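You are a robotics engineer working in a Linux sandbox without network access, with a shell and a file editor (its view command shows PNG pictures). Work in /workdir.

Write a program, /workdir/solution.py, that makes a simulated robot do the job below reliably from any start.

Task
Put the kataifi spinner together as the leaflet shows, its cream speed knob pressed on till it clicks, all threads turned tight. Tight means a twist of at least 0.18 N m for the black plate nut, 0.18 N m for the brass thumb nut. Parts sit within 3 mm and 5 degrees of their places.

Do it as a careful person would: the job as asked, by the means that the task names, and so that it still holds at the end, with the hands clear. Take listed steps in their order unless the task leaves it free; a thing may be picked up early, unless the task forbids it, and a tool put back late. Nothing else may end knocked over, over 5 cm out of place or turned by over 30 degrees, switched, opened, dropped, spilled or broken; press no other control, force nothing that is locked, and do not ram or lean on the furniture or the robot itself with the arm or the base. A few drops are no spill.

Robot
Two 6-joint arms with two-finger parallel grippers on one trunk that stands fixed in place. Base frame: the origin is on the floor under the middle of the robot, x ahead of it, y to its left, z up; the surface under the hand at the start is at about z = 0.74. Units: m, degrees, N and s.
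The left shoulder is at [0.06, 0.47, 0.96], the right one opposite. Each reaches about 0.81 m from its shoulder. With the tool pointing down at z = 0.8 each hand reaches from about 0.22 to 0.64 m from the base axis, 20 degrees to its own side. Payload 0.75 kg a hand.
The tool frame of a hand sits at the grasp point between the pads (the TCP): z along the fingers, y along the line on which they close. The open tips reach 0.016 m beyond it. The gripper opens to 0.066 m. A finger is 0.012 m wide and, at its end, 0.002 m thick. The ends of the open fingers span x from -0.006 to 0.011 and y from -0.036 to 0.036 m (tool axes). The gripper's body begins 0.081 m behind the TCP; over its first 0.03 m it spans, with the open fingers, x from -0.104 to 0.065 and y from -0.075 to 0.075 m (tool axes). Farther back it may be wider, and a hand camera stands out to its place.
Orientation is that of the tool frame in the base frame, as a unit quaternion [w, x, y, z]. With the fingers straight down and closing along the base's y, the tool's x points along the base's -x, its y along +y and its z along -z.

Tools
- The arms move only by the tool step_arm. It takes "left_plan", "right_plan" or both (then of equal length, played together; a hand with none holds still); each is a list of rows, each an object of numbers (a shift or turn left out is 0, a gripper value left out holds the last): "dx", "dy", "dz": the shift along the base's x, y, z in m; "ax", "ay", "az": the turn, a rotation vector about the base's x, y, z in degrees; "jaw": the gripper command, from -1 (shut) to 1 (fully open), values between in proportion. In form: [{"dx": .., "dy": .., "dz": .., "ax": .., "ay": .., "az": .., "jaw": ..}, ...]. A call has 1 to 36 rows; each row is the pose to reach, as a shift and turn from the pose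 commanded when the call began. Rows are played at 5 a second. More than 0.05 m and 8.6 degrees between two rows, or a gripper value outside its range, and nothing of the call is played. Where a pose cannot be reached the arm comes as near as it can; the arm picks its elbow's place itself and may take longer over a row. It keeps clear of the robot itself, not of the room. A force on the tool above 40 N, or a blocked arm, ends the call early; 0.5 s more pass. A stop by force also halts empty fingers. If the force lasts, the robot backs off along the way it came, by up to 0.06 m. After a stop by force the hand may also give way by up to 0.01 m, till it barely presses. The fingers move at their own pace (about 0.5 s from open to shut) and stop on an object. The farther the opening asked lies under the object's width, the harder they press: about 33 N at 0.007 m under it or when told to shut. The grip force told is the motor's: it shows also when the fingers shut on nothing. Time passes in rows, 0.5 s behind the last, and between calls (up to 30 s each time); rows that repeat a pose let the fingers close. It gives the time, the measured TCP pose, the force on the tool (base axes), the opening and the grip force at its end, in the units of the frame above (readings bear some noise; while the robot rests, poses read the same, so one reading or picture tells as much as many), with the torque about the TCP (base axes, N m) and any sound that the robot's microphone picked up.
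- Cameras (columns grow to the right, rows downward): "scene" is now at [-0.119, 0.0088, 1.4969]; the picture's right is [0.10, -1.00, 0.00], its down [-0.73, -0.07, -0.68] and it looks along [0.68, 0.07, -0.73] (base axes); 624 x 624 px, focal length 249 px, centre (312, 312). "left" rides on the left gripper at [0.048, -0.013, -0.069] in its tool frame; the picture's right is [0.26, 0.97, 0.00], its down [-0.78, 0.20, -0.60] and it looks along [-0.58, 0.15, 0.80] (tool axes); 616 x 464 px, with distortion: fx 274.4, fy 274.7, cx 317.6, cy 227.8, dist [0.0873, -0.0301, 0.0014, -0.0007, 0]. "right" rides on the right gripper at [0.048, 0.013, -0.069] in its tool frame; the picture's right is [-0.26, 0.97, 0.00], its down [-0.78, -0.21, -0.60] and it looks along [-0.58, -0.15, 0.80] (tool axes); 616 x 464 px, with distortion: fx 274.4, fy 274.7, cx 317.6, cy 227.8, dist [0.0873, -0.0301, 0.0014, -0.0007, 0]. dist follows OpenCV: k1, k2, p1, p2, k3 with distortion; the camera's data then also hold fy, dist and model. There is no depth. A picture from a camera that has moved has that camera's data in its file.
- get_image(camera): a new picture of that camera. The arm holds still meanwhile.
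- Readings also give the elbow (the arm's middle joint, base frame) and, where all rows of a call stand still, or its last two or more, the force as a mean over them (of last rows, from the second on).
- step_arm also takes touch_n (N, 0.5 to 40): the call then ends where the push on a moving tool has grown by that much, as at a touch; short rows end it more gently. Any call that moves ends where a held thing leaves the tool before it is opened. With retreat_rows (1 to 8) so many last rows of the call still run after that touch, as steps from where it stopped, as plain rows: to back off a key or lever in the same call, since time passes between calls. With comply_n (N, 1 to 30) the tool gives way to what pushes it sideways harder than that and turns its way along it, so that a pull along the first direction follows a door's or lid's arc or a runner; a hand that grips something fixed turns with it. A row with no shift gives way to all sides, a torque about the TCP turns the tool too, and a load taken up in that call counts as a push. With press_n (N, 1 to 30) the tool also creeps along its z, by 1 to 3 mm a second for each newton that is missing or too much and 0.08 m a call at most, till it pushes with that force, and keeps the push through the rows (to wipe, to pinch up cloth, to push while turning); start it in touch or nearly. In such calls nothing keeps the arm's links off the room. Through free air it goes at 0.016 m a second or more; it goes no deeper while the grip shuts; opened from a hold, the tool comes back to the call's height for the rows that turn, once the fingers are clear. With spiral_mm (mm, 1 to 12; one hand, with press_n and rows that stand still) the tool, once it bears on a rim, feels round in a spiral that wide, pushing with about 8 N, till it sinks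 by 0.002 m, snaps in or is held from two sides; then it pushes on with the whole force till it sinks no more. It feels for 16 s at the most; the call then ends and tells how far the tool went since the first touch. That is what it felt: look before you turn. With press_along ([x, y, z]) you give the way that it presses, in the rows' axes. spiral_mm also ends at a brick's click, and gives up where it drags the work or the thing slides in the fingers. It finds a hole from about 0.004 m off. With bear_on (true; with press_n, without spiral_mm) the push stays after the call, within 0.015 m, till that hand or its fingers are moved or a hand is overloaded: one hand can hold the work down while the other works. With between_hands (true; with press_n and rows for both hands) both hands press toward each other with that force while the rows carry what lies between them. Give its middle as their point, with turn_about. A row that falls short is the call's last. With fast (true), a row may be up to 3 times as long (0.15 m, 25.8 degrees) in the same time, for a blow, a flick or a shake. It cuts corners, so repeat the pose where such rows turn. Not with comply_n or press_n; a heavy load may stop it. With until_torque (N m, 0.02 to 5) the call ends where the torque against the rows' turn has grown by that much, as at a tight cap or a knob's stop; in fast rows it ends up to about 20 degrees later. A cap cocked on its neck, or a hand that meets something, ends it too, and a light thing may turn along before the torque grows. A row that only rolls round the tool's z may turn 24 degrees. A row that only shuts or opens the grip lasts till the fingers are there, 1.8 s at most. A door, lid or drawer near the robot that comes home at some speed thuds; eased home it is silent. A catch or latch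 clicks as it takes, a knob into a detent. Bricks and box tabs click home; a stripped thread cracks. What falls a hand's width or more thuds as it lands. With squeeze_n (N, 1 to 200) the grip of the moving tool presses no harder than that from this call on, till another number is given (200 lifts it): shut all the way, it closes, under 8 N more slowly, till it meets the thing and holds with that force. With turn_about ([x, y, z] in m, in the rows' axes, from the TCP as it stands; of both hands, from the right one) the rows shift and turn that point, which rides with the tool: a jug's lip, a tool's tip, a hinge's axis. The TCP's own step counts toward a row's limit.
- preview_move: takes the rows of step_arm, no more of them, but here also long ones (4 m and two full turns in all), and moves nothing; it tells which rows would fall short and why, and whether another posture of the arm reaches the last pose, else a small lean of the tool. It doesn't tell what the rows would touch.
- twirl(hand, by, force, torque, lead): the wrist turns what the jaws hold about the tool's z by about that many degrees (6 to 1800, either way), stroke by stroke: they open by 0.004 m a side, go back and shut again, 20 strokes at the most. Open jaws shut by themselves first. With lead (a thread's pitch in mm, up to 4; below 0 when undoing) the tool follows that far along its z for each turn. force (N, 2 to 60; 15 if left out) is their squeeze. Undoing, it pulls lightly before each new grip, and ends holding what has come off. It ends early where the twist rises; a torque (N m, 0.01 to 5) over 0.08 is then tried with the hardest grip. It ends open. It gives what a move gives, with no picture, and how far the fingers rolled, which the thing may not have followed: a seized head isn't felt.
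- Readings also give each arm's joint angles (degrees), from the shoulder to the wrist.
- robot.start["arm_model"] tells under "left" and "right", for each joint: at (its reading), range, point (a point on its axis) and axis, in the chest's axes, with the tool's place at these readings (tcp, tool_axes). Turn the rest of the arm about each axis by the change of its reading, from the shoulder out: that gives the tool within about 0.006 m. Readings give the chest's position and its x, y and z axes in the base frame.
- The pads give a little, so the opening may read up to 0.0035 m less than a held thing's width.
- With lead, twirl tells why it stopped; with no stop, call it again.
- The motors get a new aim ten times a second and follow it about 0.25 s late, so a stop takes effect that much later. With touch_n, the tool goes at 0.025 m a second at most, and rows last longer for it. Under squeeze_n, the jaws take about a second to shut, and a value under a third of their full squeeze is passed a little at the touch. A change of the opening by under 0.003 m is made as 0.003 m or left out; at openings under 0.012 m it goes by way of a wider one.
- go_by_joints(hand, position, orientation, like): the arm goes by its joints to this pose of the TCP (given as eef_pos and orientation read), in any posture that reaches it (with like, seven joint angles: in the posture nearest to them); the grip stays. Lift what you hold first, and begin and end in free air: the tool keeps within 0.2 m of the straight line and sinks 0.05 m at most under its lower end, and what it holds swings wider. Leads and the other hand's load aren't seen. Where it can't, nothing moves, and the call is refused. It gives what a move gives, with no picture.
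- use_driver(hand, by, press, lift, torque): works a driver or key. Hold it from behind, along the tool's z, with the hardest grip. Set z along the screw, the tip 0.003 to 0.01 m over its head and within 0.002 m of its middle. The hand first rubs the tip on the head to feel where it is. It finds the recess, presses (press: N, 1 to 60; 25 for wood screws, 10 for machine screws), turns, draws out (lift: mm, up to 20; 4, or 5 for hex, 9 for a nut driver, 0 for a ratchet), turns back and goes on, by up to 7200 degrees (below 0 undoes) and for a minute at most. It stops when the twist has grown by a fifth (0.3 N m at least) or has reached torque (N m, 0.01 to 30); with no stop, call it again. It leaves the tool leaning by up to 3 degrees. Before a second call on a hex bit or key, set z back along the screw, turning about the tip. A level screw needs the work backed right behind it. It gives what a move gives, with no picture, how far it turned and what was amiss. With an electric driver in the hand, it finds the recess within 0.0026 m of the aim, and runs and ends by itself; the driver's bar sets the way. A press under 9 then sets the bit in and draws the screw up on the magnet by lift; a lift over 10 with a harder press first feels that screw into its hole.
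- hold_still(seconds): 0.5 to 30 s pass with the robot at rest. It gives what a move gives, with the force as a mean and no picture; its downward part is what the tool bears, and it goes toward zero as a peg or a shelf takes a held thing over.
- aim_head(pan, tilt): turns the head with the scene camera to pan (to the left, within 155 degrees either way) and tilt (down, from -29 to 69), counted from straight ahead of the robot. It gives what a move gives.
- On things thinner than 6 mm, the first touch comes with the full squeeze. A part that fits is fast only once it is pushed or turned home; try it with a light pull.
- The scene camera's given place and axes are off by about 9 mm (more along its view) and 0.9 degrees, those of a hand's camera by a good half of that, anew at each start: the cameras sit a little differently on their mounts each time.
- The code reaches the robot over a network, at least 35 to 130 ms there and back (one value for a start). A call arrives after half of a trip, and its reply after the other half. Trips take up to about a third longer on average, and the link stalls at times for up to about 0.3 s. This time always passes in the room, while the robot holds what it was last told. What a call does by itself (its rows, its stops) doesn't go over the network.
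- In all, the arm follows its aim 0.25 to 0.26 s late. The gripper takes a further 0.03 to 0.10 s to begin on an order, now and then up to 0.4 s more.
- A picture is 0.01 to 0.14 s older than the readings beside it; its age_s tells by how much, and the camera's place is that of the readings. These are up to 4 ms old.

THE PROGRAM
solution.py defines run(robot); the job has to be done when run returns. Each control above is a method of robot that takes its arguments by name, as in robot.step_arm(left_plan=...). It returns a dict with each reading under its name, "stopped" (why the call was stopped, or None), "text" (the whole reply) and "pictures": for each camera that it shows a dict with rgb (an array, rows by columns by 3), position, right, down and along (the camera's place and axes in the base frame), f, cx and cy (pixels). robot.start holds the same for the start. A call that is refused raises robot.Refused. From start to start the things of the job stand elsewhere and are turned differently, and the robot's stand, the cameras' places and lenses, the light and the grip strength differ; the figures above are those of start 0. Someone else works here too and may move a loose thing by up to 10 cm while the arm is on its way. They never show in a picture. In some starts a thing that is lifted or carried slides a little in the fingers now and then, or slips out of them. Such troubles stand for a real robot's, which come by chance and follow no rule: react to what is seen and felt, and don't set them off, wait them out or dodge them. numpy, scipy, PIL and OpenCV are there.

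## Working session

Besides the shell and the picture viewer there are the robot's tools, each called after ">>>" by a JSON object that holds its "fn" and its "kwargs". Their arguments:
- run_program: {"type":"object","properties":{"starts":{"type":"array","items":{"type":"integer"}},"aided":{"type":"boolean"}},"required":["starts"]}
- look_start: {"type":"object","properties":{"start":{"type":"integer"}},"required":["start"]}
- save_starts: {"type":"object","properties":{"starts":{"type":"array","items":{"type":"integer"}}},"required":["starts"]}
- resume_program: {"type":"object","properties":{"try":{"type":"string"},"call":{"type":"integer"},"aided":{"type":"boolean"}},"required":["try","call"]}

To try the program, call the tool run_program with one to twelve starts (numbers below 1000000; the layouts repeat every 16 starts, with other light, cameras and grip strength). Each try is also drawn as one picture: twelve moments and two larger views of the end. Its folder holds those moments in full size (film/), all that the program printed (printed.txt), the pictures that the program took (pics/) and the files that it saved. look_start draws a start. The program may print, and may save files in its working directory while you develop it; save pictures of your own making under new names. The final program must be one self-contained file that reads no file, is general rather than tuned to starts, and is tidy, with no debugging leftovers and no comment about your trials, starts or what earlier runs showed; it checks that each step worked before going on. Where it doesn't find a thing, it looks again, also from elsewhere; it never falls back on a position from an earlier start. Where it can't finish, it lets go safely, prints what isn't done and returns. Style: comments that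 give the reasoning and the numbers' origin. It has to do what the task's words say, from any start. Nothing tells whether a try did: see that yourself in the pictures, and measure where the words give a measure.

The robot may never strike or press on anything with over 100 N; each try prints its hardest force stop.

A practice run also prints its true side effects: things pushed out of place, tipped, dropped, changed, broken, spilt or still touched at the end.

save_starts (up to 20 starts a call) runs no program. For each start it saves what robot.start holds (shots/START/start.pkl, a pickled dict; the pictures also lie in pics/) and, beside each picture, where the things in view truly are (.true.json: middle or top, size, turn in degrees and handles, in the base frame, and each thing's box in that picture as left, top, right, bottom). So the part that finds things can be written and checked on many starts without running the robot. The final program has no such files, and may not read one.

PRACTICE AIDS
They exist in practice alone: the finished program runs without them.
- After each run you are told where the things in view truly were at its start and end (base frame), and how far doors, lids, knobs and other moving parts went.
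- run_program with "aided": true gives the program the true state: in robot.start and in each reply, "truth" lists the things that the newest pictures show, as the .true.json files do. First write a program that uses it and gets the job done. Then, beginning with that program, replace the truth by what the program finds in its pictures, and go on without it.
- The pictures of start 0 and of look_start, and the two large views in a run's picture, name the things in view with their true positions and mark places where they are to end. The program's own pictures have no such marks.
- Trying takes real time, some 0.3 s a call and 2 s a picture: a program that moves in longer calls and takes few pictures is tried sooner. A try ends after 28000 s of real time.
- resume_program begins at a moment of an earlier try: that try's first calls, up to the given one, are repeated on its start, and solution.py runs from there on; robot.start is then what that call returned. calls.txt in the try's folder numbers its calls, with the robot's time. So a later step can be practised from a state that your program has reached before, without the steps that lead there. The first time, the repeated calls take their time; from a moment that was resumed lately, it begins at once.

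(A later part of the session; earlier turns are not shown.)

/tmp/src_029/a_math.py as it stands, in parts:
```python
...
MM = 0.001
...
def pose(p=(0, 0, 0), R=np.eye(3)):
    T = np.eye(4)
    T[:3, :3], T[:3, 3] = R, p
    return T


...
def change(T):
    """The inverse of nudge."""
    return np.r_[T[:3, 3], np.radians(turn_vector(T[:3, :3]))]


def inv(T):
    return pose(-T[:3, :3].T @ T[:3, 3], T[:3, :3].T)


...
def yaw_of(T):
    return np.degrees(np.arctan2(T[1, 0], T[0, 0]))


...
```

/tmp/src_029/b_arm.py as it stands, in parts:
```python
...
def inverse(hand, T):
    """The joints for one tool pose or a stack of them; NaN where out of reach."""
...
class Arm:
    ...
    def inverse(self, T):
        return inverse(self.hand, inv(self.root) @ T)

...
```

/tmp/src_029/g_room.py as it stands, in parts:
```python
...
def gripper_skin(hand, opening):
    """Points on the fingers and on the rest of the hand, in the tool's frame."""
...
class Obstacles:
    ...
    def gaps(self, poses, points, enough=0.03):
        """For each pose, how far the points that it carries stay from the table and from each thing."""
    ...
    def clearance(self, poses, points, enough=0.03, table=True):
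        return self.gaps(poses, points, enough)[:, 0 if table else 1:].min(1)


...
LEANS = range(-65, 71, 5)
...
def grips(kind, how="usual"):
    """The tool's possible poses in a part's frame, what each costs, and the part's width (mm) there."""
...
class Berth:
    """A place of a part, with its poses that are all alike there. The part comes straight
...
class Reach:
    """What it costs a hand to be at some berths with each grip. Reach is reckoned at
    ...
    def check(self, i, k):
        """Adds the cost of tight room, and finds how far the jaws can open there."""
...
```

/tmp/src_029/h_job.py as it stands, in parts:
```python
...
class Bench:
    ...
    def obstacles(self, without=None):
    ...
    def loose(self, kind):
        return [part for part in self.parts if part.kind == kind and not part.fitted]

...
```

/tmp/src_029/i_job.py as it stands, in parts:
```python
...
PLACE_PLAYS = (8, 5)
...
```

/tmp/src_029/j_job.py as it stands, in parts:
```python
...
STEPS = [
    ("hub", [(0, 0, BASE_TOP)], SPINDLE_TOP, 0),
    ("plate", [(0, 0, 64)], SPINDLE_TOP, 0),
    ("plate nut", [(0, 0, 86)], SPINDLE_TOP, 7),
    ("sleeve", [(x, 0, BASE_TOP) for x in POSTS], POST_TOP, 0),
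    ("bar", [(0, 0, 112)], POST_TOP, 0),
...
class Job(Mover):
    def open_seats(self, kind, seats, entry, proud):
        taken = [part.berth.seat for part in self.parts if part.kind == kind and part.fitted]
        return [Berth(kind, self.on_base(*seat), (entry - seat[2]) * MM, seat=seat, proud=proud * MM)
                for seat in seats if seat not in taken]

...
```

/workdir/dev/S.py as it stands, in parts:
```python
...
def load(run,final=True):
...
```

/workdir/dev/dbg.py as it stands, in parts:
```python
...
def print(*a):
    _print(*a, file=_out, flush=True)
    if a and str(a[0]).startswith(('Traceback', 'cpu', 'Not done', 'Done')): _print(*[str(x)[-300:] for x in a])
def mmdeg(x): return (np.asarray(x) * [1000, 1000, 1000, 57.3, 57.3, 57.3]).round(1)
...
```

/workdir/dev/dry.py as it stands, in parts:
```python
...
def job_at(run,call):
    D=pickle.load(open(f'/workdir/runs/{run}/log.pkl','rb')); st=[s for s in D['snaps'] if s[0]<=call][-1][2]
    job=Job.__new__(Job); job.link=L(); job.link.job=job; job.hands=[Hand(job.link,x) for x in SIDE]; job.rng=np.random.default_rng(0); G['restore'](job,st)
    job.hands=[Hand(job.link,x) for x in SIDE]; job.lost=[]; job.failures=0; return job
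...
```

```bash
cd /workdir/dev; export OMP_NUM_THREADS=1; grep -n "knob\|rack\|== after lid" ../runs/029_start79/dbg.txt | head -14 | cut -c1-170; grep -n "D.*bar\|rack\|shove\|choose bar\|EXAMINE\|== after bar" ../runs/029_start81/dbg.txt | head -32 | cut -c1-190; cat planv.py | head -20 | cut -c1-200
```

```text
141:choose sleeve 8.3 ('left', 'rack', 'aside')
143:pick rack left 0.2 lean 15 cam low [-56.  45.  78. -12.  45.  42.] 64
148:== over rack call 579 t 929.5 view 87
198:choose rack 0.2 ('left', 'rack', 'direct')
200:pick rack left 0.2 lean 15 cam low [-10.  29. 111. -19.  48. 125.] 64
205:== over rack call 709 t 1111.6 view 108
297:choose nozzle 105 ('left', 'rack', 'aside')
299:pick rack left 0.1 lean 15 cam low [-57.  46.  77. -12.  46.  42.] 64
304:== over rack call 915 t 1441.7 view 144
394:choose rack 1.0 ('left', 'rack', 'direct')
396:pick rack left 1.0 lean 15 cam low [ -8.  35.  98. -21.  47.  97.] 64
401:== over rack call 1227 t 1963.7 view 206
548:== after lid call 1684 t 2811.2 view 256
562:== after lid call 1713 t 2854.2 view 261
2:   racked [0.37 0.21 0.77] (0.24, 82, array([ 0.8, -0.6,  0.1,  0. , -0. , -0. ]))
3:   racked [0.37 0.21 0.77] (0.37, 84, array([ 0.4, -0.9,  0. ,  0. , -0. , -0. ]))
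4:   racked [0.37 0.2  0.77] (0.18, 88, array([ 0.5, -1.4,  0.1, -0. ,  0. ,  0. ]))
5:   racked [0.37 0.21 0.77] (0.23, 124, array([ 0.2, -0.6, -0.1, -0.1,  0. ,  0. ]))
6:   racked [ 0.37 -0.    0.77] (0.09, 134, array([ 0.5, -1.2, -0. , -0. , -0. ,  0. ]))
7:   racked [ 0.37 -0.01  0.77] (0.13, 119, array([-1.1,  0.9,  0.1, -0. , -0. , -0. ]))
8:   racked [ 0.37 -0.01  0.77] (0.15, 124, array([-0.2,  0.4, -0. , -0. , -0. ,  0. ]))
9:   racked [0.37 0.2  0.77] (0.09, 79, array([-0.6, -0.8, -0. ,  0. , -0. , -0. ]))
10:   racked [ 0.37 -0.    0.77] (0.08, 137, array([-1.2, -1.3,  0.1,  0. , -0. , -0. ]))
12:   EXAMINE nozzle [69, 70] (0.6, 62, 'tilt', 82, array([-133.16, -152.75,    5.31])) TRUE(-134,-153,-19.0) tilt 82 yaw 163 base [0.511, 0.095],-88.0
23:   EXAMINE hub [81, 82] (0.57, 78, 'tilt', 0, array([-360.27,  -42.55,    6.09])) TRUE(-360,-42,0.0) tilt 0 yaw 137 base [0.511, 0.095],-88.0
130:   EXAMINE sleeve [118, 119] (0.79, 63, 'tilt', 90, array([-473.5 ,  -67.61,   10.82])) TRUE(-474,-69,-21.0) tilt 90 yaw 137 base [0.511, 0.095],-88.0
163:choose bar 7.5 ('right', 'bar', 'aside')
175:== after bar call 669 t 1075.0 view 136
176:choose bar 0.9 ('left', 'bar', 'direct')
182:DROPPED bar [0.48 0.07 0.94]
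185:   SLIPPED bar 0.0 [0.48 0.07 0.94]
189:   racked [0.37 0.2  0.77] (0.11, 45, array([ 0.7, -2.4,  0.1,  0. ,  0. ,  0. ]))
190:   racked [0.37 0.21 0.77] (0.13, 45, array([-1.5, -0.4, -0.1,  0. , -0. ,  0. ]))
191:   racked [0.37 0.21 0.77] (0.2, 45, array([ 0.5, -1.1,  0. , -0. ,  0. , -0. ]))
192:   racked [0.37 0.2  0.77] (0.11, 45, array([ 1.6, -1.2,  0.1,  0. ,  0. ,  0. ]))
194:   EXAMINE bar [169, 170] (0.87, 254, 'tilt', 0, array([  57.55, -133.63,   10.09])) TRUE(57,-135,4.0) tilt 167 yaw -180 base [0.511, 0.095],-88.0
196:   EXAMINE nozzle [171, 172] (0.67, 42, 'tilt', 82, array([ 109.54, -161.24,    6.66])) TRUE(109,-161,-19.0) tilt 82 yaw 19 base [0.511, 0.095],-88.0
197:== after bar call 796 t 1249.0 view 173
198:choose bar 105 ('left', 'rack', 'aside')
200:pick rack left 0.3 lean 5 cam low [-52.  35.  96.  -4.  45.  39.] 64
205:== over rack call 819 t 1299.3 view 177
210:== after bar call 824 t 1305.5 view 178
211:choose bar 105 ('right', 'knob', 'aside')
224:== after bar call 856 t 1370.9 view 183
225:choose bar 105 ('left', 'nozzle', 'aside')
237:== after bar call 887 t 1417.9 view 188
"""planv.py RUN:CALL ... plan views of snapshots"""
from S import *
def planv(parts,room=None,cells=None,k=1000,leaflet=None):
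    im=np.full((520,1200,3),235,np.uint8); b=parts[0].pose[:2,3]
    P=lambda p:np.c_[600-(p[:,1]-b[1])*k,220-(p[:,0]-b[0])*k].astype(np.int32)
    if room is not None:
        for p in P(cells[room<=0]): cv2.circle(im,tuple(p.tolist()),1,(160,160,160),-1)
    for p in sorted(parts,key=lambda p:p.top[2] if p.kind!='base' else 0):
        h=cv2.convexHull(P(apply(p.pose,p.shape.skin))); cv2.polylines(im,[h],True,(0,120,0) if p.fitted else (0,0,0),1)
        if not p.fitted: cv2.putText(im,p.kind,tuple((P(p.middle[None])[0]+[4,0]).tolist()),0,.38,(200,0,0),1)
    return im
if __name__=='__main__':
    src=open('dbg.py').read(); ims=[]
    for n in sys.argv[1:]:
        D=pickle.load(open(f'/workdir/runs/{n.split(":")[0]}/log.pkl','rb')); st=[s for s in D['snaps'] if s[0]<=int(n.split(':')[1])][-1][2]
        parts=[]
        for d in st['parts']:
            p=Part(d['kind'],d['pose']); parts.append(p)
            if d['berth']: p.berth=Berth.__new__(Berth); vars(p.berth).update(d['berth'])
        ims.append(planv(parts,st['job'].get('room'),st['job'].get('cells')))
```

```bash
cd /workdir/dev; export OMP_NUM_THREADS=1; sed -n '562,760p' ../runs/029_start79/dbg.txt | grep "knob\|== after" | grep -v "bore\|LOST\|search\|TROUBLE" | head -12 | cut -c1-190; grep "== " ../runs/029_start81/dbg.txt | tail -12 | head -3; grep "== " ../runs/029_start79/dbg.txt | grep -A2 "after lid" | tail -4; python planv.py 029_start79:1765 029_start81:1200
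```

```text
== after lid call 1713 t 2854.2 view 261
== after lid call 1757 t 2907.3 view 270
choose knob 105 ('right', 'rack', 'aside')
== after knob call 1785 t 2948.0 view 275
choose knob inf None
shove knob right 0.037 [-0. 37.  0.] [ 48.  30. 109.  -5.  45. -84.] [ -0.4 -29.5   7.8]
   EXAMINE knob [281, 282] (0.63, 41, 'tilt', 0, array([-127.05,  208.1 ,   10.17])) T?
== after knob call 1820 t 2991.5 view 283
choose knob inf None
shove knob right 0.037 [  0. -37.   0.] [ 53.  35.  98.   4.  43. -41.] [-2.1 29.5  8.2]
   EXAMINE knob [289, 290] (0.58, 38, 'tilt', 0, array([-160.33,  206.03,    9.55])) T?
== after knob call 1855 t 3036.0 view 291
== trouble call 1145 t 1809.3 view 241
== over hopper call 1171 t 1849.1 view 245
== after bar call 1176 t 1854.3 view 246
== trouble call 1752 t 2902.7 view 269
== after lid call 1757 t 2907.3 view 270
== over rack call 1780 t 2943.0 view 274
== after knob call 1785 t 2948.0 view 275
```

View /workdir/v/a.png

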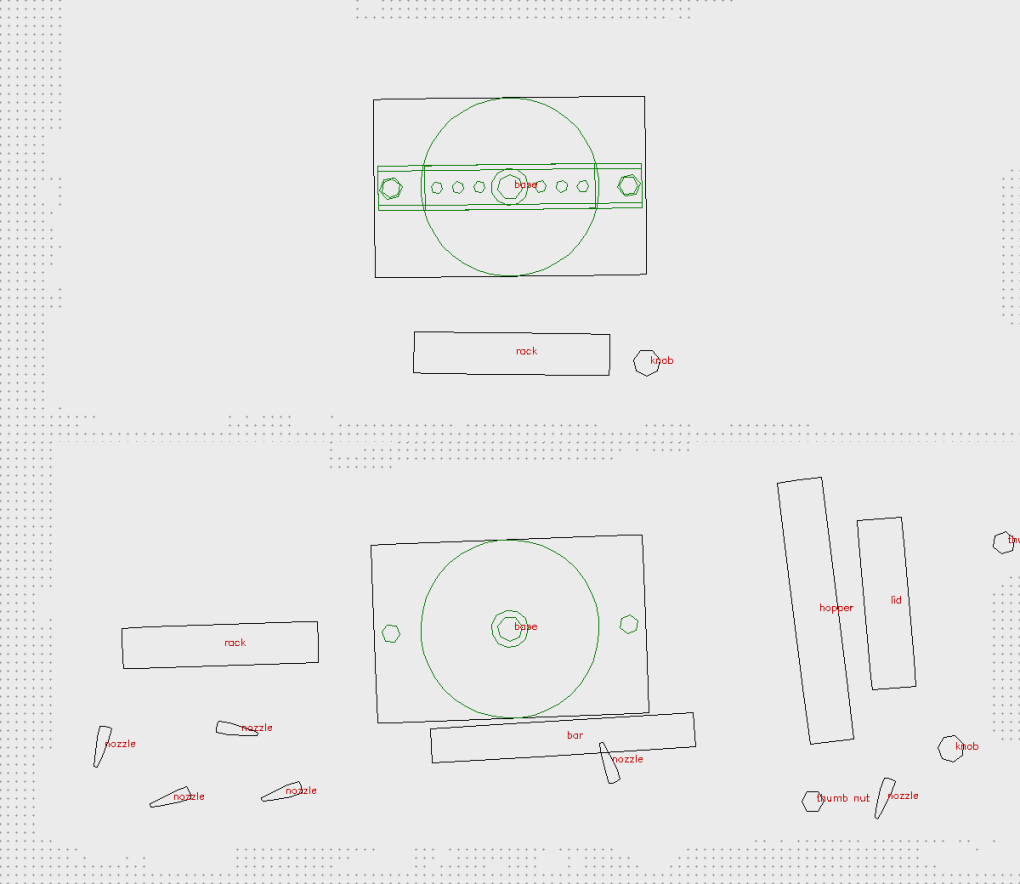

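```bash
cd /workdir/dev; export OMP_NUM_THREADS=1; cat > t25.py <<'E'
import sys; A=sys.argv[1:]; sys.argv=sys.argv[:1]
from dry import *
for a in A:
    r,c=a.split(':'); job=job_at(r,int(c)); D=pickle.load(open(f'/workdir/runs/{r}/log.pkl','rb'))
    for h in job.hands: h.arm.root=D['arms'][h.name][1]; h.arm.offsets=D['arms'][h.name][0]*0
    knob=job.loose('knob')[0]; seats=job.open_seats(*STEPS[-1]); poses,costs,widths=grips('knob')
    print(a,'leaflet',job.leaflet[:3,3].round(3),round(yaw_of(job.leaflet)),'seat',seats[0].pose[:3,3].round(3),'rise',seats[0].rise)
    h=job.hands[0]; R=Reach(h,seats,poses,widths,job.obstacles(without=knob),PLACE_PLAYS); I=np.argwhere(np.isfinite(R.cost)); print(len(I),'reachable')
    out=[]
    for i,k in I:
        c0=R.cost[i,k]; tools=seats[0].moves@R.tools[i,k]; f,b=gripper_skin(h.name,(31.4+5)*MM)
        gb=R.obstacles.gaps(tools,b).min(0); gf=R.obstacles.gaps(tools,f).min(0)[1:]; names=['table','robot','leaflet']+[p.kind for p in job.parts if p is not knob]
        out.append((min(gb.min()-.004,gf.min()-.001),LEANS[k],round(c0,1),names[gb.argmin()],round(gb.min()*1e3,1),names[1+gf.argmin()],round(gf.min()*1e3,1),h.arm.inverse(R.tools[i,k]).round()))
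    for o in sorted(out,key=lambda o:-o[0])[:5]: print(o[1:])
E
grep -h "== after lid" ../runs/025_start63/dbg.txt | tail -1; grep -h "pick knob\|press_home\|choose knob" ../runs/02*_start{31,47,63}/dbg.txt; python t25.py 029_start79:1757
```

```text
== after lid call 1169 t 2043.9 view 150
choose knob 13.2 ('right', 'knob', 'aside')
pick knob right 0.7 lean 20 cam low [  39.   31.  111.   32.   39. -106.] 47
choose knob 7.5 ('left', 'knob', 'direct')
pick knob left 7.5 lean 60 cam low [-34.  42. 103. -82.  59. 139.] 47
press_home left 5.8 lean 40 [-21.  62.  41. -41.  66. -97.]
choose knob 13.3 ('right', 'knob', 'aside')
pick knob right 0.7 lean 20 cam low [  39.   31.  111.   32.   39. -106.] 47
choose knob 7.6 ('left', 'knob', 'direct')
pick knob left 7.6 lean 60 cam low [-34.  42. 104. -83.  58. 140.] 47
press_home left 5.8 lean 40 [-21.  62.  41. -41.  67. -97.]
029_start79:1757 leaflet [ 0.69 -0.03  0.74] 3 seat [0.61 0.12 0.79] rise 0.029
195 reachable
(45, np.float64(2.3), 'hopper', np.float64(12.6), 'hopper', np.float64(-0.3), array([-20.,  64.,  44., -48.,  63.,  88.]))
(55, np.float64(2.1), 'bar', np.float64(24.9), 'hopper', np.float64(-1.1), array([-18.,  64.,  49., -61.,  63.,  99.]))
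(50, np.float64(2.1), 'bar', np.float64(18.9), 'hopper', np.float64(-1.3), array([-19.,  64.,  47., -55.,  63.,  94.]))
(40, np.float64(2.8), 'hopper', np.float64(7.2), 'hopper', np.float64(-1.5), array([-21.,  64.,  41., -41.,  65.,  82.]))
(65, np.float64(1.2), 'bar', np.float64(21.4), 'hopper', np.float64(-2.0), array([-17.,  60.,  65., -82.,  54., 115.]))grep: ../runs/02*_start31/dbg.txt: No such file or directory
```

```bash
cd /workdir/dev; export OMP_NUM_THREADS=1; cat >> t25.py <<'E'
    for rise in (.029,.024,.020):
        s=Berth('knob',seats[0].pose,seats[0].entry,rise,seats[0].seat); R=Reach(h,[s],poses,widths,job.obstacles(without=knob),PLACE_PLAYS); out=[]
        for i,k in np.argwhere(np.isfinite(R.cost)):
            R.check(i,k)
            if np.isfinite(R.cost[i,k]): out.append((round(R.cost[i,k],1),LEANS[k],round(R.obstacles.clearance(s.moves@R.tools[i,k],gripper_skin(h.name,.0364)[0],.02,False).min()*1e3,1)))
        print(rise,len(out),[tuple(map(float,o)) for o in sorted(out)[:7]])
    for p in job.parts:
        if p.kind in('hopper','bar'): print(p.kind,mmdeg(change(inv(job.base.pose)@p.pose)))
E
python t25.py 029_start79:1757 025_start63:1169 2>&1 | grep -v "^("; grep -n '"hopper"\]\|def hopper\|hopper' ../src/c_shapes.py | head; grep -n "def finger_corners" -A12 ../src/*.py | cut -d- -f3- | cut -c1-170
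```

```text
029_start79:1757 leaflet [ 0.69 -0.03  0.74] 3 seat [0.61 0.12 0.79] rise 0.029
195 reachable
0.029 0 []
0.024 0 []
0.02 0 []
bar [ -0.   -0.  113.8   0.    0.  180. ]
hopper [  0.    0.  122.6   0.    0.   -0. ]
025_start63:1169 leaflet [ 0.69 -0.03  0.74] 3 seat [0.61 0.12 0.79] rise 0.029
196 reachable
0.029 1 [(4.7, 60.0, 1.9)]
0.024 1 [(4.7, 60.0, 1.9)]
0.02 1 [(4.7, 60.0, 1.9)]
bar [  0.   0. 114.   0.   0.   0.]
hopper [  0.    0.  122.8   0.    0.   -0. ]
198:def hopper_shape(whole=False):
235:    "hopper": hopper_shape(),
241:FALLEN_SHAPES = {"bar": bar_shape(True), "hopper": hopper_shape(True), "lid": lid_shape(True)}
../src/c_shapes.py:245:def finger_corners(opening, side):
    """The corners of a finger's blade and of its knuckle, in the tool's frame."""
    blade = [[x, y, 16] for x in (-2.1, 7.7) for y in (0, 2.5)]
    blade += [[x, y, -45] for x, inner in ((-24, 5.5), (20.5, 9)) for y in (inner, 29)]
    profile = ((17, 12, -33), (29, 15, -50), (35, 15, -64), (35, 15, -80), (-35, 6, -80), (-24, 6, -45))
    knuckle = [[x, y, z] for x, inner, z in profile for y in (inner, 34)]
    return [(np.array(c) * MM + opening / 2 * Y) * [1, side, 1] for c in (blade, knuckle)]


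def finger_solids(opening):
    return [hull(c) for side in (-1, 1) for c in finger_corners(opening, side)]
```

```bash
cd /workdir; wc -l src/*.py; ls dev
```

```text
    89 src/a_math.py
   272 src/b_arm.py
   256 src/c_shapes.py
   250 src/d_vision.py
   143 src/e_calib.py
   239 src/f_parts.py
   289 src/g_room.py
   294 src/h_job.py
   435 src/i_job.py
   395 src/j_job.py
  2662 total
S.py
armfit.py
basestat.py
boxcal.py
build.sh
bundle.py
dbg.py
dev
drop.py
dropsum.sh
dry.py
e1.py
e2.py
e3.py
e4.py
e5.py
e6.py
ed.py
eng0.py
fing.py
fingfit.py
kin0.py
lib0.py
lib1.py
mock.py
mounts.pkl
ov.py
planv.py
resume.py
runs
sheet.py
shots
slip.py
stats.py
steps.py
strokes.py
t.py
t10.py
t11.py
t12.py
t13.py
t14.py
t2.py
t20.py
t21.py
t22.py
t23.py
t24.py
t25.py
t3.py
t4.py
t5.py
t6.py
t7.py
t8.py
t9.py
v
```

```bash
cd /workdir; cat src/g_room.py
```

```text
# ----------------------------------------------------------------------------
# Keeping clear of things: the robot does not do that by itself.
# ----------------------------------------------------------------------------

DOWN = np.diag([-1.0, 1.0, -1.0])  # the tool pointing down, its camera toward the robot


def lean_tool(azimuth, lean):
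    """The tool leaning toward azimuth, the pads' line level, the camera on the low side."""
    return turn((azimuth + 180) * Z) @ turn(-lean * Y) @ DOWN


@functools.lru_cache(64)
def gripper_skin(hand, opening):
    """Points on the fingers and on the rest of the hand, in the tool's frame."""
    fingers = []
    for side in (-1, 1):
        blade, knuckle = finger_corners(opening, side)
        a, b = np.meshgrid(np.linspace(0, 1, 4), np.linspace(0, 1, 12) ** 1.3)
        for k in (0, 1):
            tip = blade[k] + a.reshape(-1, 1) * (blade[k + 2] - blade[k])
            root = blade[k + 4] + a.reshape(-1, 1) * (blade[k + 6] - blade[k + 4])
            fingers.append(tip + b.reshape(-1, 1) * (root - tip))
        fingers.append(knuckle)
    # The rail, the camera, the bracket opposite it and the motor, measured in the other hand's pictures.
    camera = drawn_mount(hand)[:3, 3] / MM
    body = Shape().block([-20, -76, -96], [20, 76, -74]).block(camera + [-22, -13, -21], camera + [17, 13, 1])
    body.block([-112, -22, -135], [-35, 22, -92]).drum(42, -235, -85)
    return np.concatenate(fingers), body.skin


def robot_shape():
    """The robot's deck and the arms' feet, with 10 mm to spare, as the robot wants."""
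    s = Shape()
    s.skin = np.array([[x, y, z] for x in (-0.3, 0.186) for y in (-0.8, 0.8) for z in (0.6, 0.845)])
    s.solids.append(hull(s.skin))
    for hand in SIDE:
        s.drum(105, 830, 1020, shoulder(hand)[:2] / MM)
    return s


def leaflet_shape(half):
    """The room that the leaning leaflet takes behind its foot, half mm to each side."""
    s = Shape()
    s.skin = np.array([[x, y, z] for x, z in ((0, 0), (105, 310), (260, 310), (260, 0)) for y in (-half, half)]) * MM
    s.solids.append(hull(s.skin))
    return s


LEAFLET_HALF = 205
ROBOT, LEAFLET = robot_shape(), leaflet_shape(LEAFLET_HALF + 15)


class Obstacles:
    """The table and some convex solids, each with the box that bounds it."""

    def __init__(self, things):
        self.groups = []
        for shape, T in things:
            skin = apply(T, shape.skin)
            self.groups.append((skin.min(0), skin.max(0), placed(shape.solids, T)))

    @property
    def solids(self):
        return [solid for _, _, solids in self.groups for solid in solids]

    def gaps(self, poses, points, enough=0.03):
        """For each pose, how far the points that it carries stay from the table and from each thing."""
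        poses = np.reshape(poses, (-1, 4, 4))
        P = (points @ poses[:, :3, :3].transpose(0, 2, 1) + poses[:, None, :3, 3]).reshape(-1, 3)
        gaps = np.full((len(poses), 1 + len(self.groups)), float(enough))
        gaps[:, 0] = np.minimum(P[:, 2].reshape(len(poses), -1).min(1) - TABLE, enough)
        least, most = P.min(0) - enough, P.max(0) + enough
        for k, (low, high, solids) in enumerate(self.groups, 1):
            if (low < most).all() and (high > least).all():
                near = np.flatnonzero(((P > low - enough) & (P < high + enough)).all(1))
                for N, d in solids if len(near) else ():
                    np.minimum.at(gaps[:, k], near // len(points), (P[near] @ N.T - d).max(1))
        return gaps

    def clearance(self, poses, points, enough=0.03, table=True):
        return self.gaps(poses, points, enough)[:, 0 if table else 1:].min(1)


def within_limits(q, margin=0):
    return ((q > JOINT_LOW + margin) & (q < JOINT_HIGH - margin)).all(-1)


EFFORT = np.array([1.5, 1.5, 1, 0.6, 0.7, 0.6])  # weighs the joints by how long their moves take


def plan_route(arm, goal, obstacles, points, rng):
    """The shortest clear way to goal through postures above its ends, drawn in or not."""
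    start = arm.joints
    ends = np.array([arm.forward(start), arm.forward(goal)])
    at_ends = obstacles.gaps(ends, points)

    def spare(postures):
        # Rows cut corners by a centimetre, so 2 cm are kept, but near the ends only what these have.
        poses = np.array([arm.forward(q) for q in postures])
        from_ends = norm(poses[:, None, :3, 3] - ends[:, :3, 3])[..., None]
        return (obstacles.gaps(poses, points) - np.minimum((at_ends - 0.002 + 0.25 * from_ends).min(1), 0.02)).min(1)

    @functools.cache
    def leg_spare(i, j):
        n = int(max(np.abs(nodes[i] - nodes[j]) / [1.5, 1.5, 2.5, 5, 5, 7])) + 2
        return spare(np.linspace(nodes[i], nodes[j], n)).min()

    nodes = [q + [0, -rise - 12 * tuck, 16 * tuck, 0, 0, 0]
             for q in (start, goal) for rise in (5, 10, 18, 28, 42) for tuck in (0, 1)]
    nodes += [arm.inverse(pose([-back, aside, up]) @ T) for T in ends for up in (0.03, 0.08, 0.16)
              for back, aside in ((0, 0), (0.05, 0), (0.11, 0), (0.03, 0.04), (0.03, -0.04))]
    between = start + rng.random((30, 6)) * (goal - start) + rng.normal([0, -25, 10, 0, 0, 0], 14, (30, 6))
    nodes = np.r_[nodes, between]
    nodes = nodes[((nodes > JOINT_LOW - [0, 15, 10, 5, 8, 5]) & (nodes < JOINT_HIGH + 3)).all(1)]
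    nodes = np.r_[[start, goal], nodes[spare(nodes) > 0]]
    for slack in (0, 0.008):
        lengths = norm((nodes[:, None] - nodes) * EFFORT) + 5
        for _ in range(250):
            before, way = dijkstra(lengths, indices=1, return_predecessors=True)[1], [0]
            while way[-1] not in (1, -9999):
                way.append(before[way[-1]])
            if way[-1] != 1:
                break
            blocked = next((leg for leg in zip(way, way[1:]) if leg_spare(*sorted(leg)) < -slack), None)
            if blocked is None:
                return nodes[way[1:]]
            lengths[blocked], lengths[blocked[::-1]] = np.inf, np.inf
    raise Trouble("found no clear way")


def vantages(eye, target, distances, tilts):
    """Reachable joints from which target shows in the half of the picture that the fingers leave free."""
    toward = shoulder(eye.arm.hand) - target
    azimuth = np.degrees(np.arctan2(toward[1], toward[0]))
    cameras = np.array([pose(target) @ spin((azimuth + a) * Z) @ spin(tilt * Y) @ pose(distance * Z)
                        for distance in distances for tilt in tilts
                        for a in (range(-150, 181, 30) if tilt else [0])])
    rolls = np.array([spin(roll * Z) @ spin(180 * X) @ spin(-17 * X) for roll in range(0, 360, 20)])
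    tools = (cameras[:, None] @ rolls).reshape(-1, 4, 4) @ inv(eye.mount)
    q = eye.arm.inverse(tools)
    good = within_limits(q, 4)
    return q[good], tools[good]


# ----------------------------------------------------------------------------
# Choosing a grip. The middle of the table is beyond a hand that points straight
# down, so the hand leans, and must be able to lean alike at both ends of a move.
# ----------------------------------------------------------------------------

# For each kind, in mm: its width between the pads, and the height at which their middle
# takes it, so that the tips stay 2 mm or more above whatever it stands on. Then the turn
# (degrees) after which it is the same again; for round parts, the step in which turns are tried.
HOLDS = {
    "hub": (44, 10.5, 90),
    "plate": (32.6, 16.5, 90),
    "plate nut": (29.6, 11, 10),
    "sleeve": (22, 46, 10),
    "bar": (40, 10.5, 180),
    "nozzle": (14, 41, 10),
    "hopper": (52, 45, 180),
    "thumb nut": (26.6, 13.5, 10),
    "lid": (14, 20.5, 180),
    "knob": (31.4, 12.5, 10),
    "rack": (48, 28, 360),
}
LEANS = range(-65, 71, 5)
LOADS = {"plate": 1.2, "bar": 0.65, "rack": 0.5}  # kg, as judged by the arm's sag; the rest is light


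Grips = collections.namedtuple("Grips", "poses costs widths")


@functools.lru_cache
def grips(kind, how="usual"):
    """The tool's possible poses in a part's frame, what each costs, and the part's width (mm) there."""
    width, height, period = HOLDS[kind]
    rows = []

    def add(frame, width, leans, best=10, depth=7, extra=0):
        # The pads' middle lies 2.8 mm beside the TCP, and depth short of the tips, which are 16 mm beyond it.
        pads = pose(np.array([-2.8, 0, depth - 16]) * MM)
        for lean, cost in zip(leans, ((np.abs(leans) - best) / 30) ** 2 + np.less(leans, 0) + extra):
            rows.append((frame @ pose(R=lean_tool(0, lean)) @ pads, cost, width))

    if how == "fallen" and kind in LONG:  # by any of its four sides
        sizes = {"bar": (40, 10), "hopper": (52, 56), "lid": (52, 10)}[kind]
        for k in range(4):
            side = pose(sizes[1] / 2 * MM * Z) @ spin(90 * k * X) @ pose(max(sizes[1 - k % 2] / 2 - 7, 0) * MM * Z)
            add(side, sizes[k % 2], range(-50, 51, 10), depth=5)
    elif how == "fallen":  # by its middle, from all round
        add(pose(SHAPES[kind].middle), width, range(-175, 181, 5), 90, 4)
    elif kind == "nozzle":  # taken lying and put upright, so that the lean is shared between both ends
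        width, height = (7.5, 18) if how == "shank" else (width, height)
        add(pose(height * MM * Z), width, [k * lean for k in (-1, 1) for lean in range(40, 131, 5)], 60, 3.7)
    elif kind == "lid":  # the camera cannot tell a slide along the lid from a low place, so its ends are taken then
        add(pose(height * MM * Z), width, LEANS, extra=6 * ramp(np.array(LEANS), 30, 50))
        add(pose(height * MM * Z) @ spin(90 * Z), 42, LEANS, extra=1)
    else:
        for azimuth in {90: range(0, 90, 10), 360: (0, 180)}.get(period, [0]):
            add(pose(height * MM * Z) @ spin(azimuth * Z), width, LEANS)
    return Grips(*map(np.array, zip(*rows)))


def strain(q, load=0, slack=0):
    """What a posture costs: near a straight elbow or wrist, small moves come out coarse."""
    cost = 3 * ramp(q[..., 2], 55, 30) ** 2 + 2 * ramp(q[..., 4], 35, 15) ** 2
    cost += 2 * ramp(np.minimum(q - JOINT_LOW, JOINT_HIGH - q)[..., [0, 1, 3, 5]].min(-1), 25, 0) ** 2
    cost += 8 * np.maximum(shoulder_torque(q, load) / 2 - 9, 0) ** 2  # it stalls at 20 N m
    return np.where(within_limits(q, -slack), cost, np.inf)


class Berth:
    """A place of a part, with its poses that are all alike there. The part comes straight
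    down from rise above it, at entry it meets the peg or the hole that guides it, and it
    stands proud of its place until it is turned or pressed home; how names the grips for it."""

    def __init__(self, kind, T, entry=0, rise=0, seat=None, proud=0, how="usual"):
        self.kind, self.pose, self.entry, self.seat, self.proud, self.how = kind, T, entry, seat, proud, how
        self.rise = rise or entry + 0.016 + (0 if entry else 0.014)
        turns = np.arange(0, 360, HOLDS[kind][2])
        self.costs = np.zeros(len(turns))
        lies = abs(T[2, 2]) < 0.7 and HOLDS[kind][2] <= 90
        if lies:  # beside a wall, a lying part can be taken from a little to one side
            turns = np.add.outer([0, 180], [0, -9, 9, -18, 18]).ravel() + np.degrees(np.arctan(T[2, 1] / T[2, 0]))
            self.costs = np.tile([0, 0.5, 0.5, 1.5, 1.5], 2)
        self.poses = np.array([T @ spin(a * Z) for a in turns])
        if lies and kind in ("hub", "sleeve"):  # whose two ends are alike
            self.poses = np.r_[self.poses, self.poses @ pose(2 * SHAPES[kind].middle) @ spin(180 * Y)]
            self.costs = np.tile(self.costs, 2)
        # An upright nozzle is let go of, and taken, with its head a little above its seat.
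        least = 4 * MM if kind == "nozzle" and entry else 0
        self.moves = np.array([pose(h * Z) for h in np.linspace(least, self.rise, 2 + int(self.rise / 0.02))])


def standoff(tool):
    """Where the hand comes down, and goes up: with one finger under the other, that is a little way back."""
    return tool @ pose(-0.025 * Z * (abs(tool[2, 1]) > 0.35))


class Reach:
    """What it costs a hand to be at some berths with each grip. Reach is reckoned at
    once; clearance, which takes longer, only for those that look best."""

    def __init__(self, hand, berths, poses, widths, obstacles, plays, slack=0):
        # With slack, the joints may go that many degrees farther, and a part be let go a little sooner.
        self.hand, self.widths, self.obstacles, self.plays, self.early = hand, widths, obstacles, plays, slack * MM / 2
        self.berths = [berth for berth in berths for _ in berth.poses]
        self.places = np.concatenate([berth.poses for berth in berths])
        self.tools = self.places[:, None] @ poses
        self.cost = np.concatenate([
            strain(hand.arm.inverse(berth.moves[:, None, None] @ berth.poses[:, None] @ poses),
                   LOADS.get(berth.kind, 0), slack).max(0) + berth.costs[:, None] for berth in berths])
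        body = gripper_skin(hand.name, 0)[1]
        lowest = (self.tools[..., 2, :3] @ body[ConvexHull(body).vertices].T).min(-1) + self.tools[..., 2, 3]
        self.cost[(self.tools[..., 2, 2] > 0.01) | (lowest + self.early < TABLE + 4 * MM)] = np.inf
        self.opening = np.zeros(self.cost.shape)

    def check(self, i, k):
        """Adds the cost of tight room, and finds how far the jaws can open there."""
        berth, best = self.berths[i], (np.inf, FULL_OPENING)
        tools = raised(np.r_[berth.moves[:1] @ self.tools[i, k], berth.moves @ standoff(self.tools[i, k])], self.early)
        for extra, play in enumerate(self.plays):
            opening = min((self.widths[k] + play) * MM, FULL_OPENING)
            fingers, body = gripper_skin(self.hand.name, opening)
            room = self.obstacles.clearance(tools, body, 0.015).min()
            if room < 4 * MM:
                break
            gap = self.obstacles.clearance(tools, fingers, 0.005, table=False).min()
            # A fingertip may come to rest on the table, for the arm gives way.
            if gap > 1 * MM and apply(tools[0], fingers)[:, 2].min() > TABLE - 1 * MM:
                best = min(best, (3 * ramp(room, 0.015, 0.004) ** 2 + 2 * ramp(gap, 0.005, 0.001) + extra, opening))
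        self.cost[i, k] += best[0]
        self.opening[i, k] = best[1]


def cheapest(reaches, costs, limit=np.inf):
    """The least total cost of one grip at all the reaches, the grip, and the place at each."""
    while True:
        total = costs + sum(reach.cost.min(0) for reach in reaches)
        k = total.argmin()
        if not total[k] < limit:
            return np.inf, None, None
        places = [reach.cost[:, k].argmin() for reach in reaches]
        unchecked = [(reach, i) for reach, i in zip(reaches, places) if not reach.opening[i, k]]
        if not unchecked:
            return total[k], k, places
        unchecked[0][0].check(unchecked[0][1], k)
```

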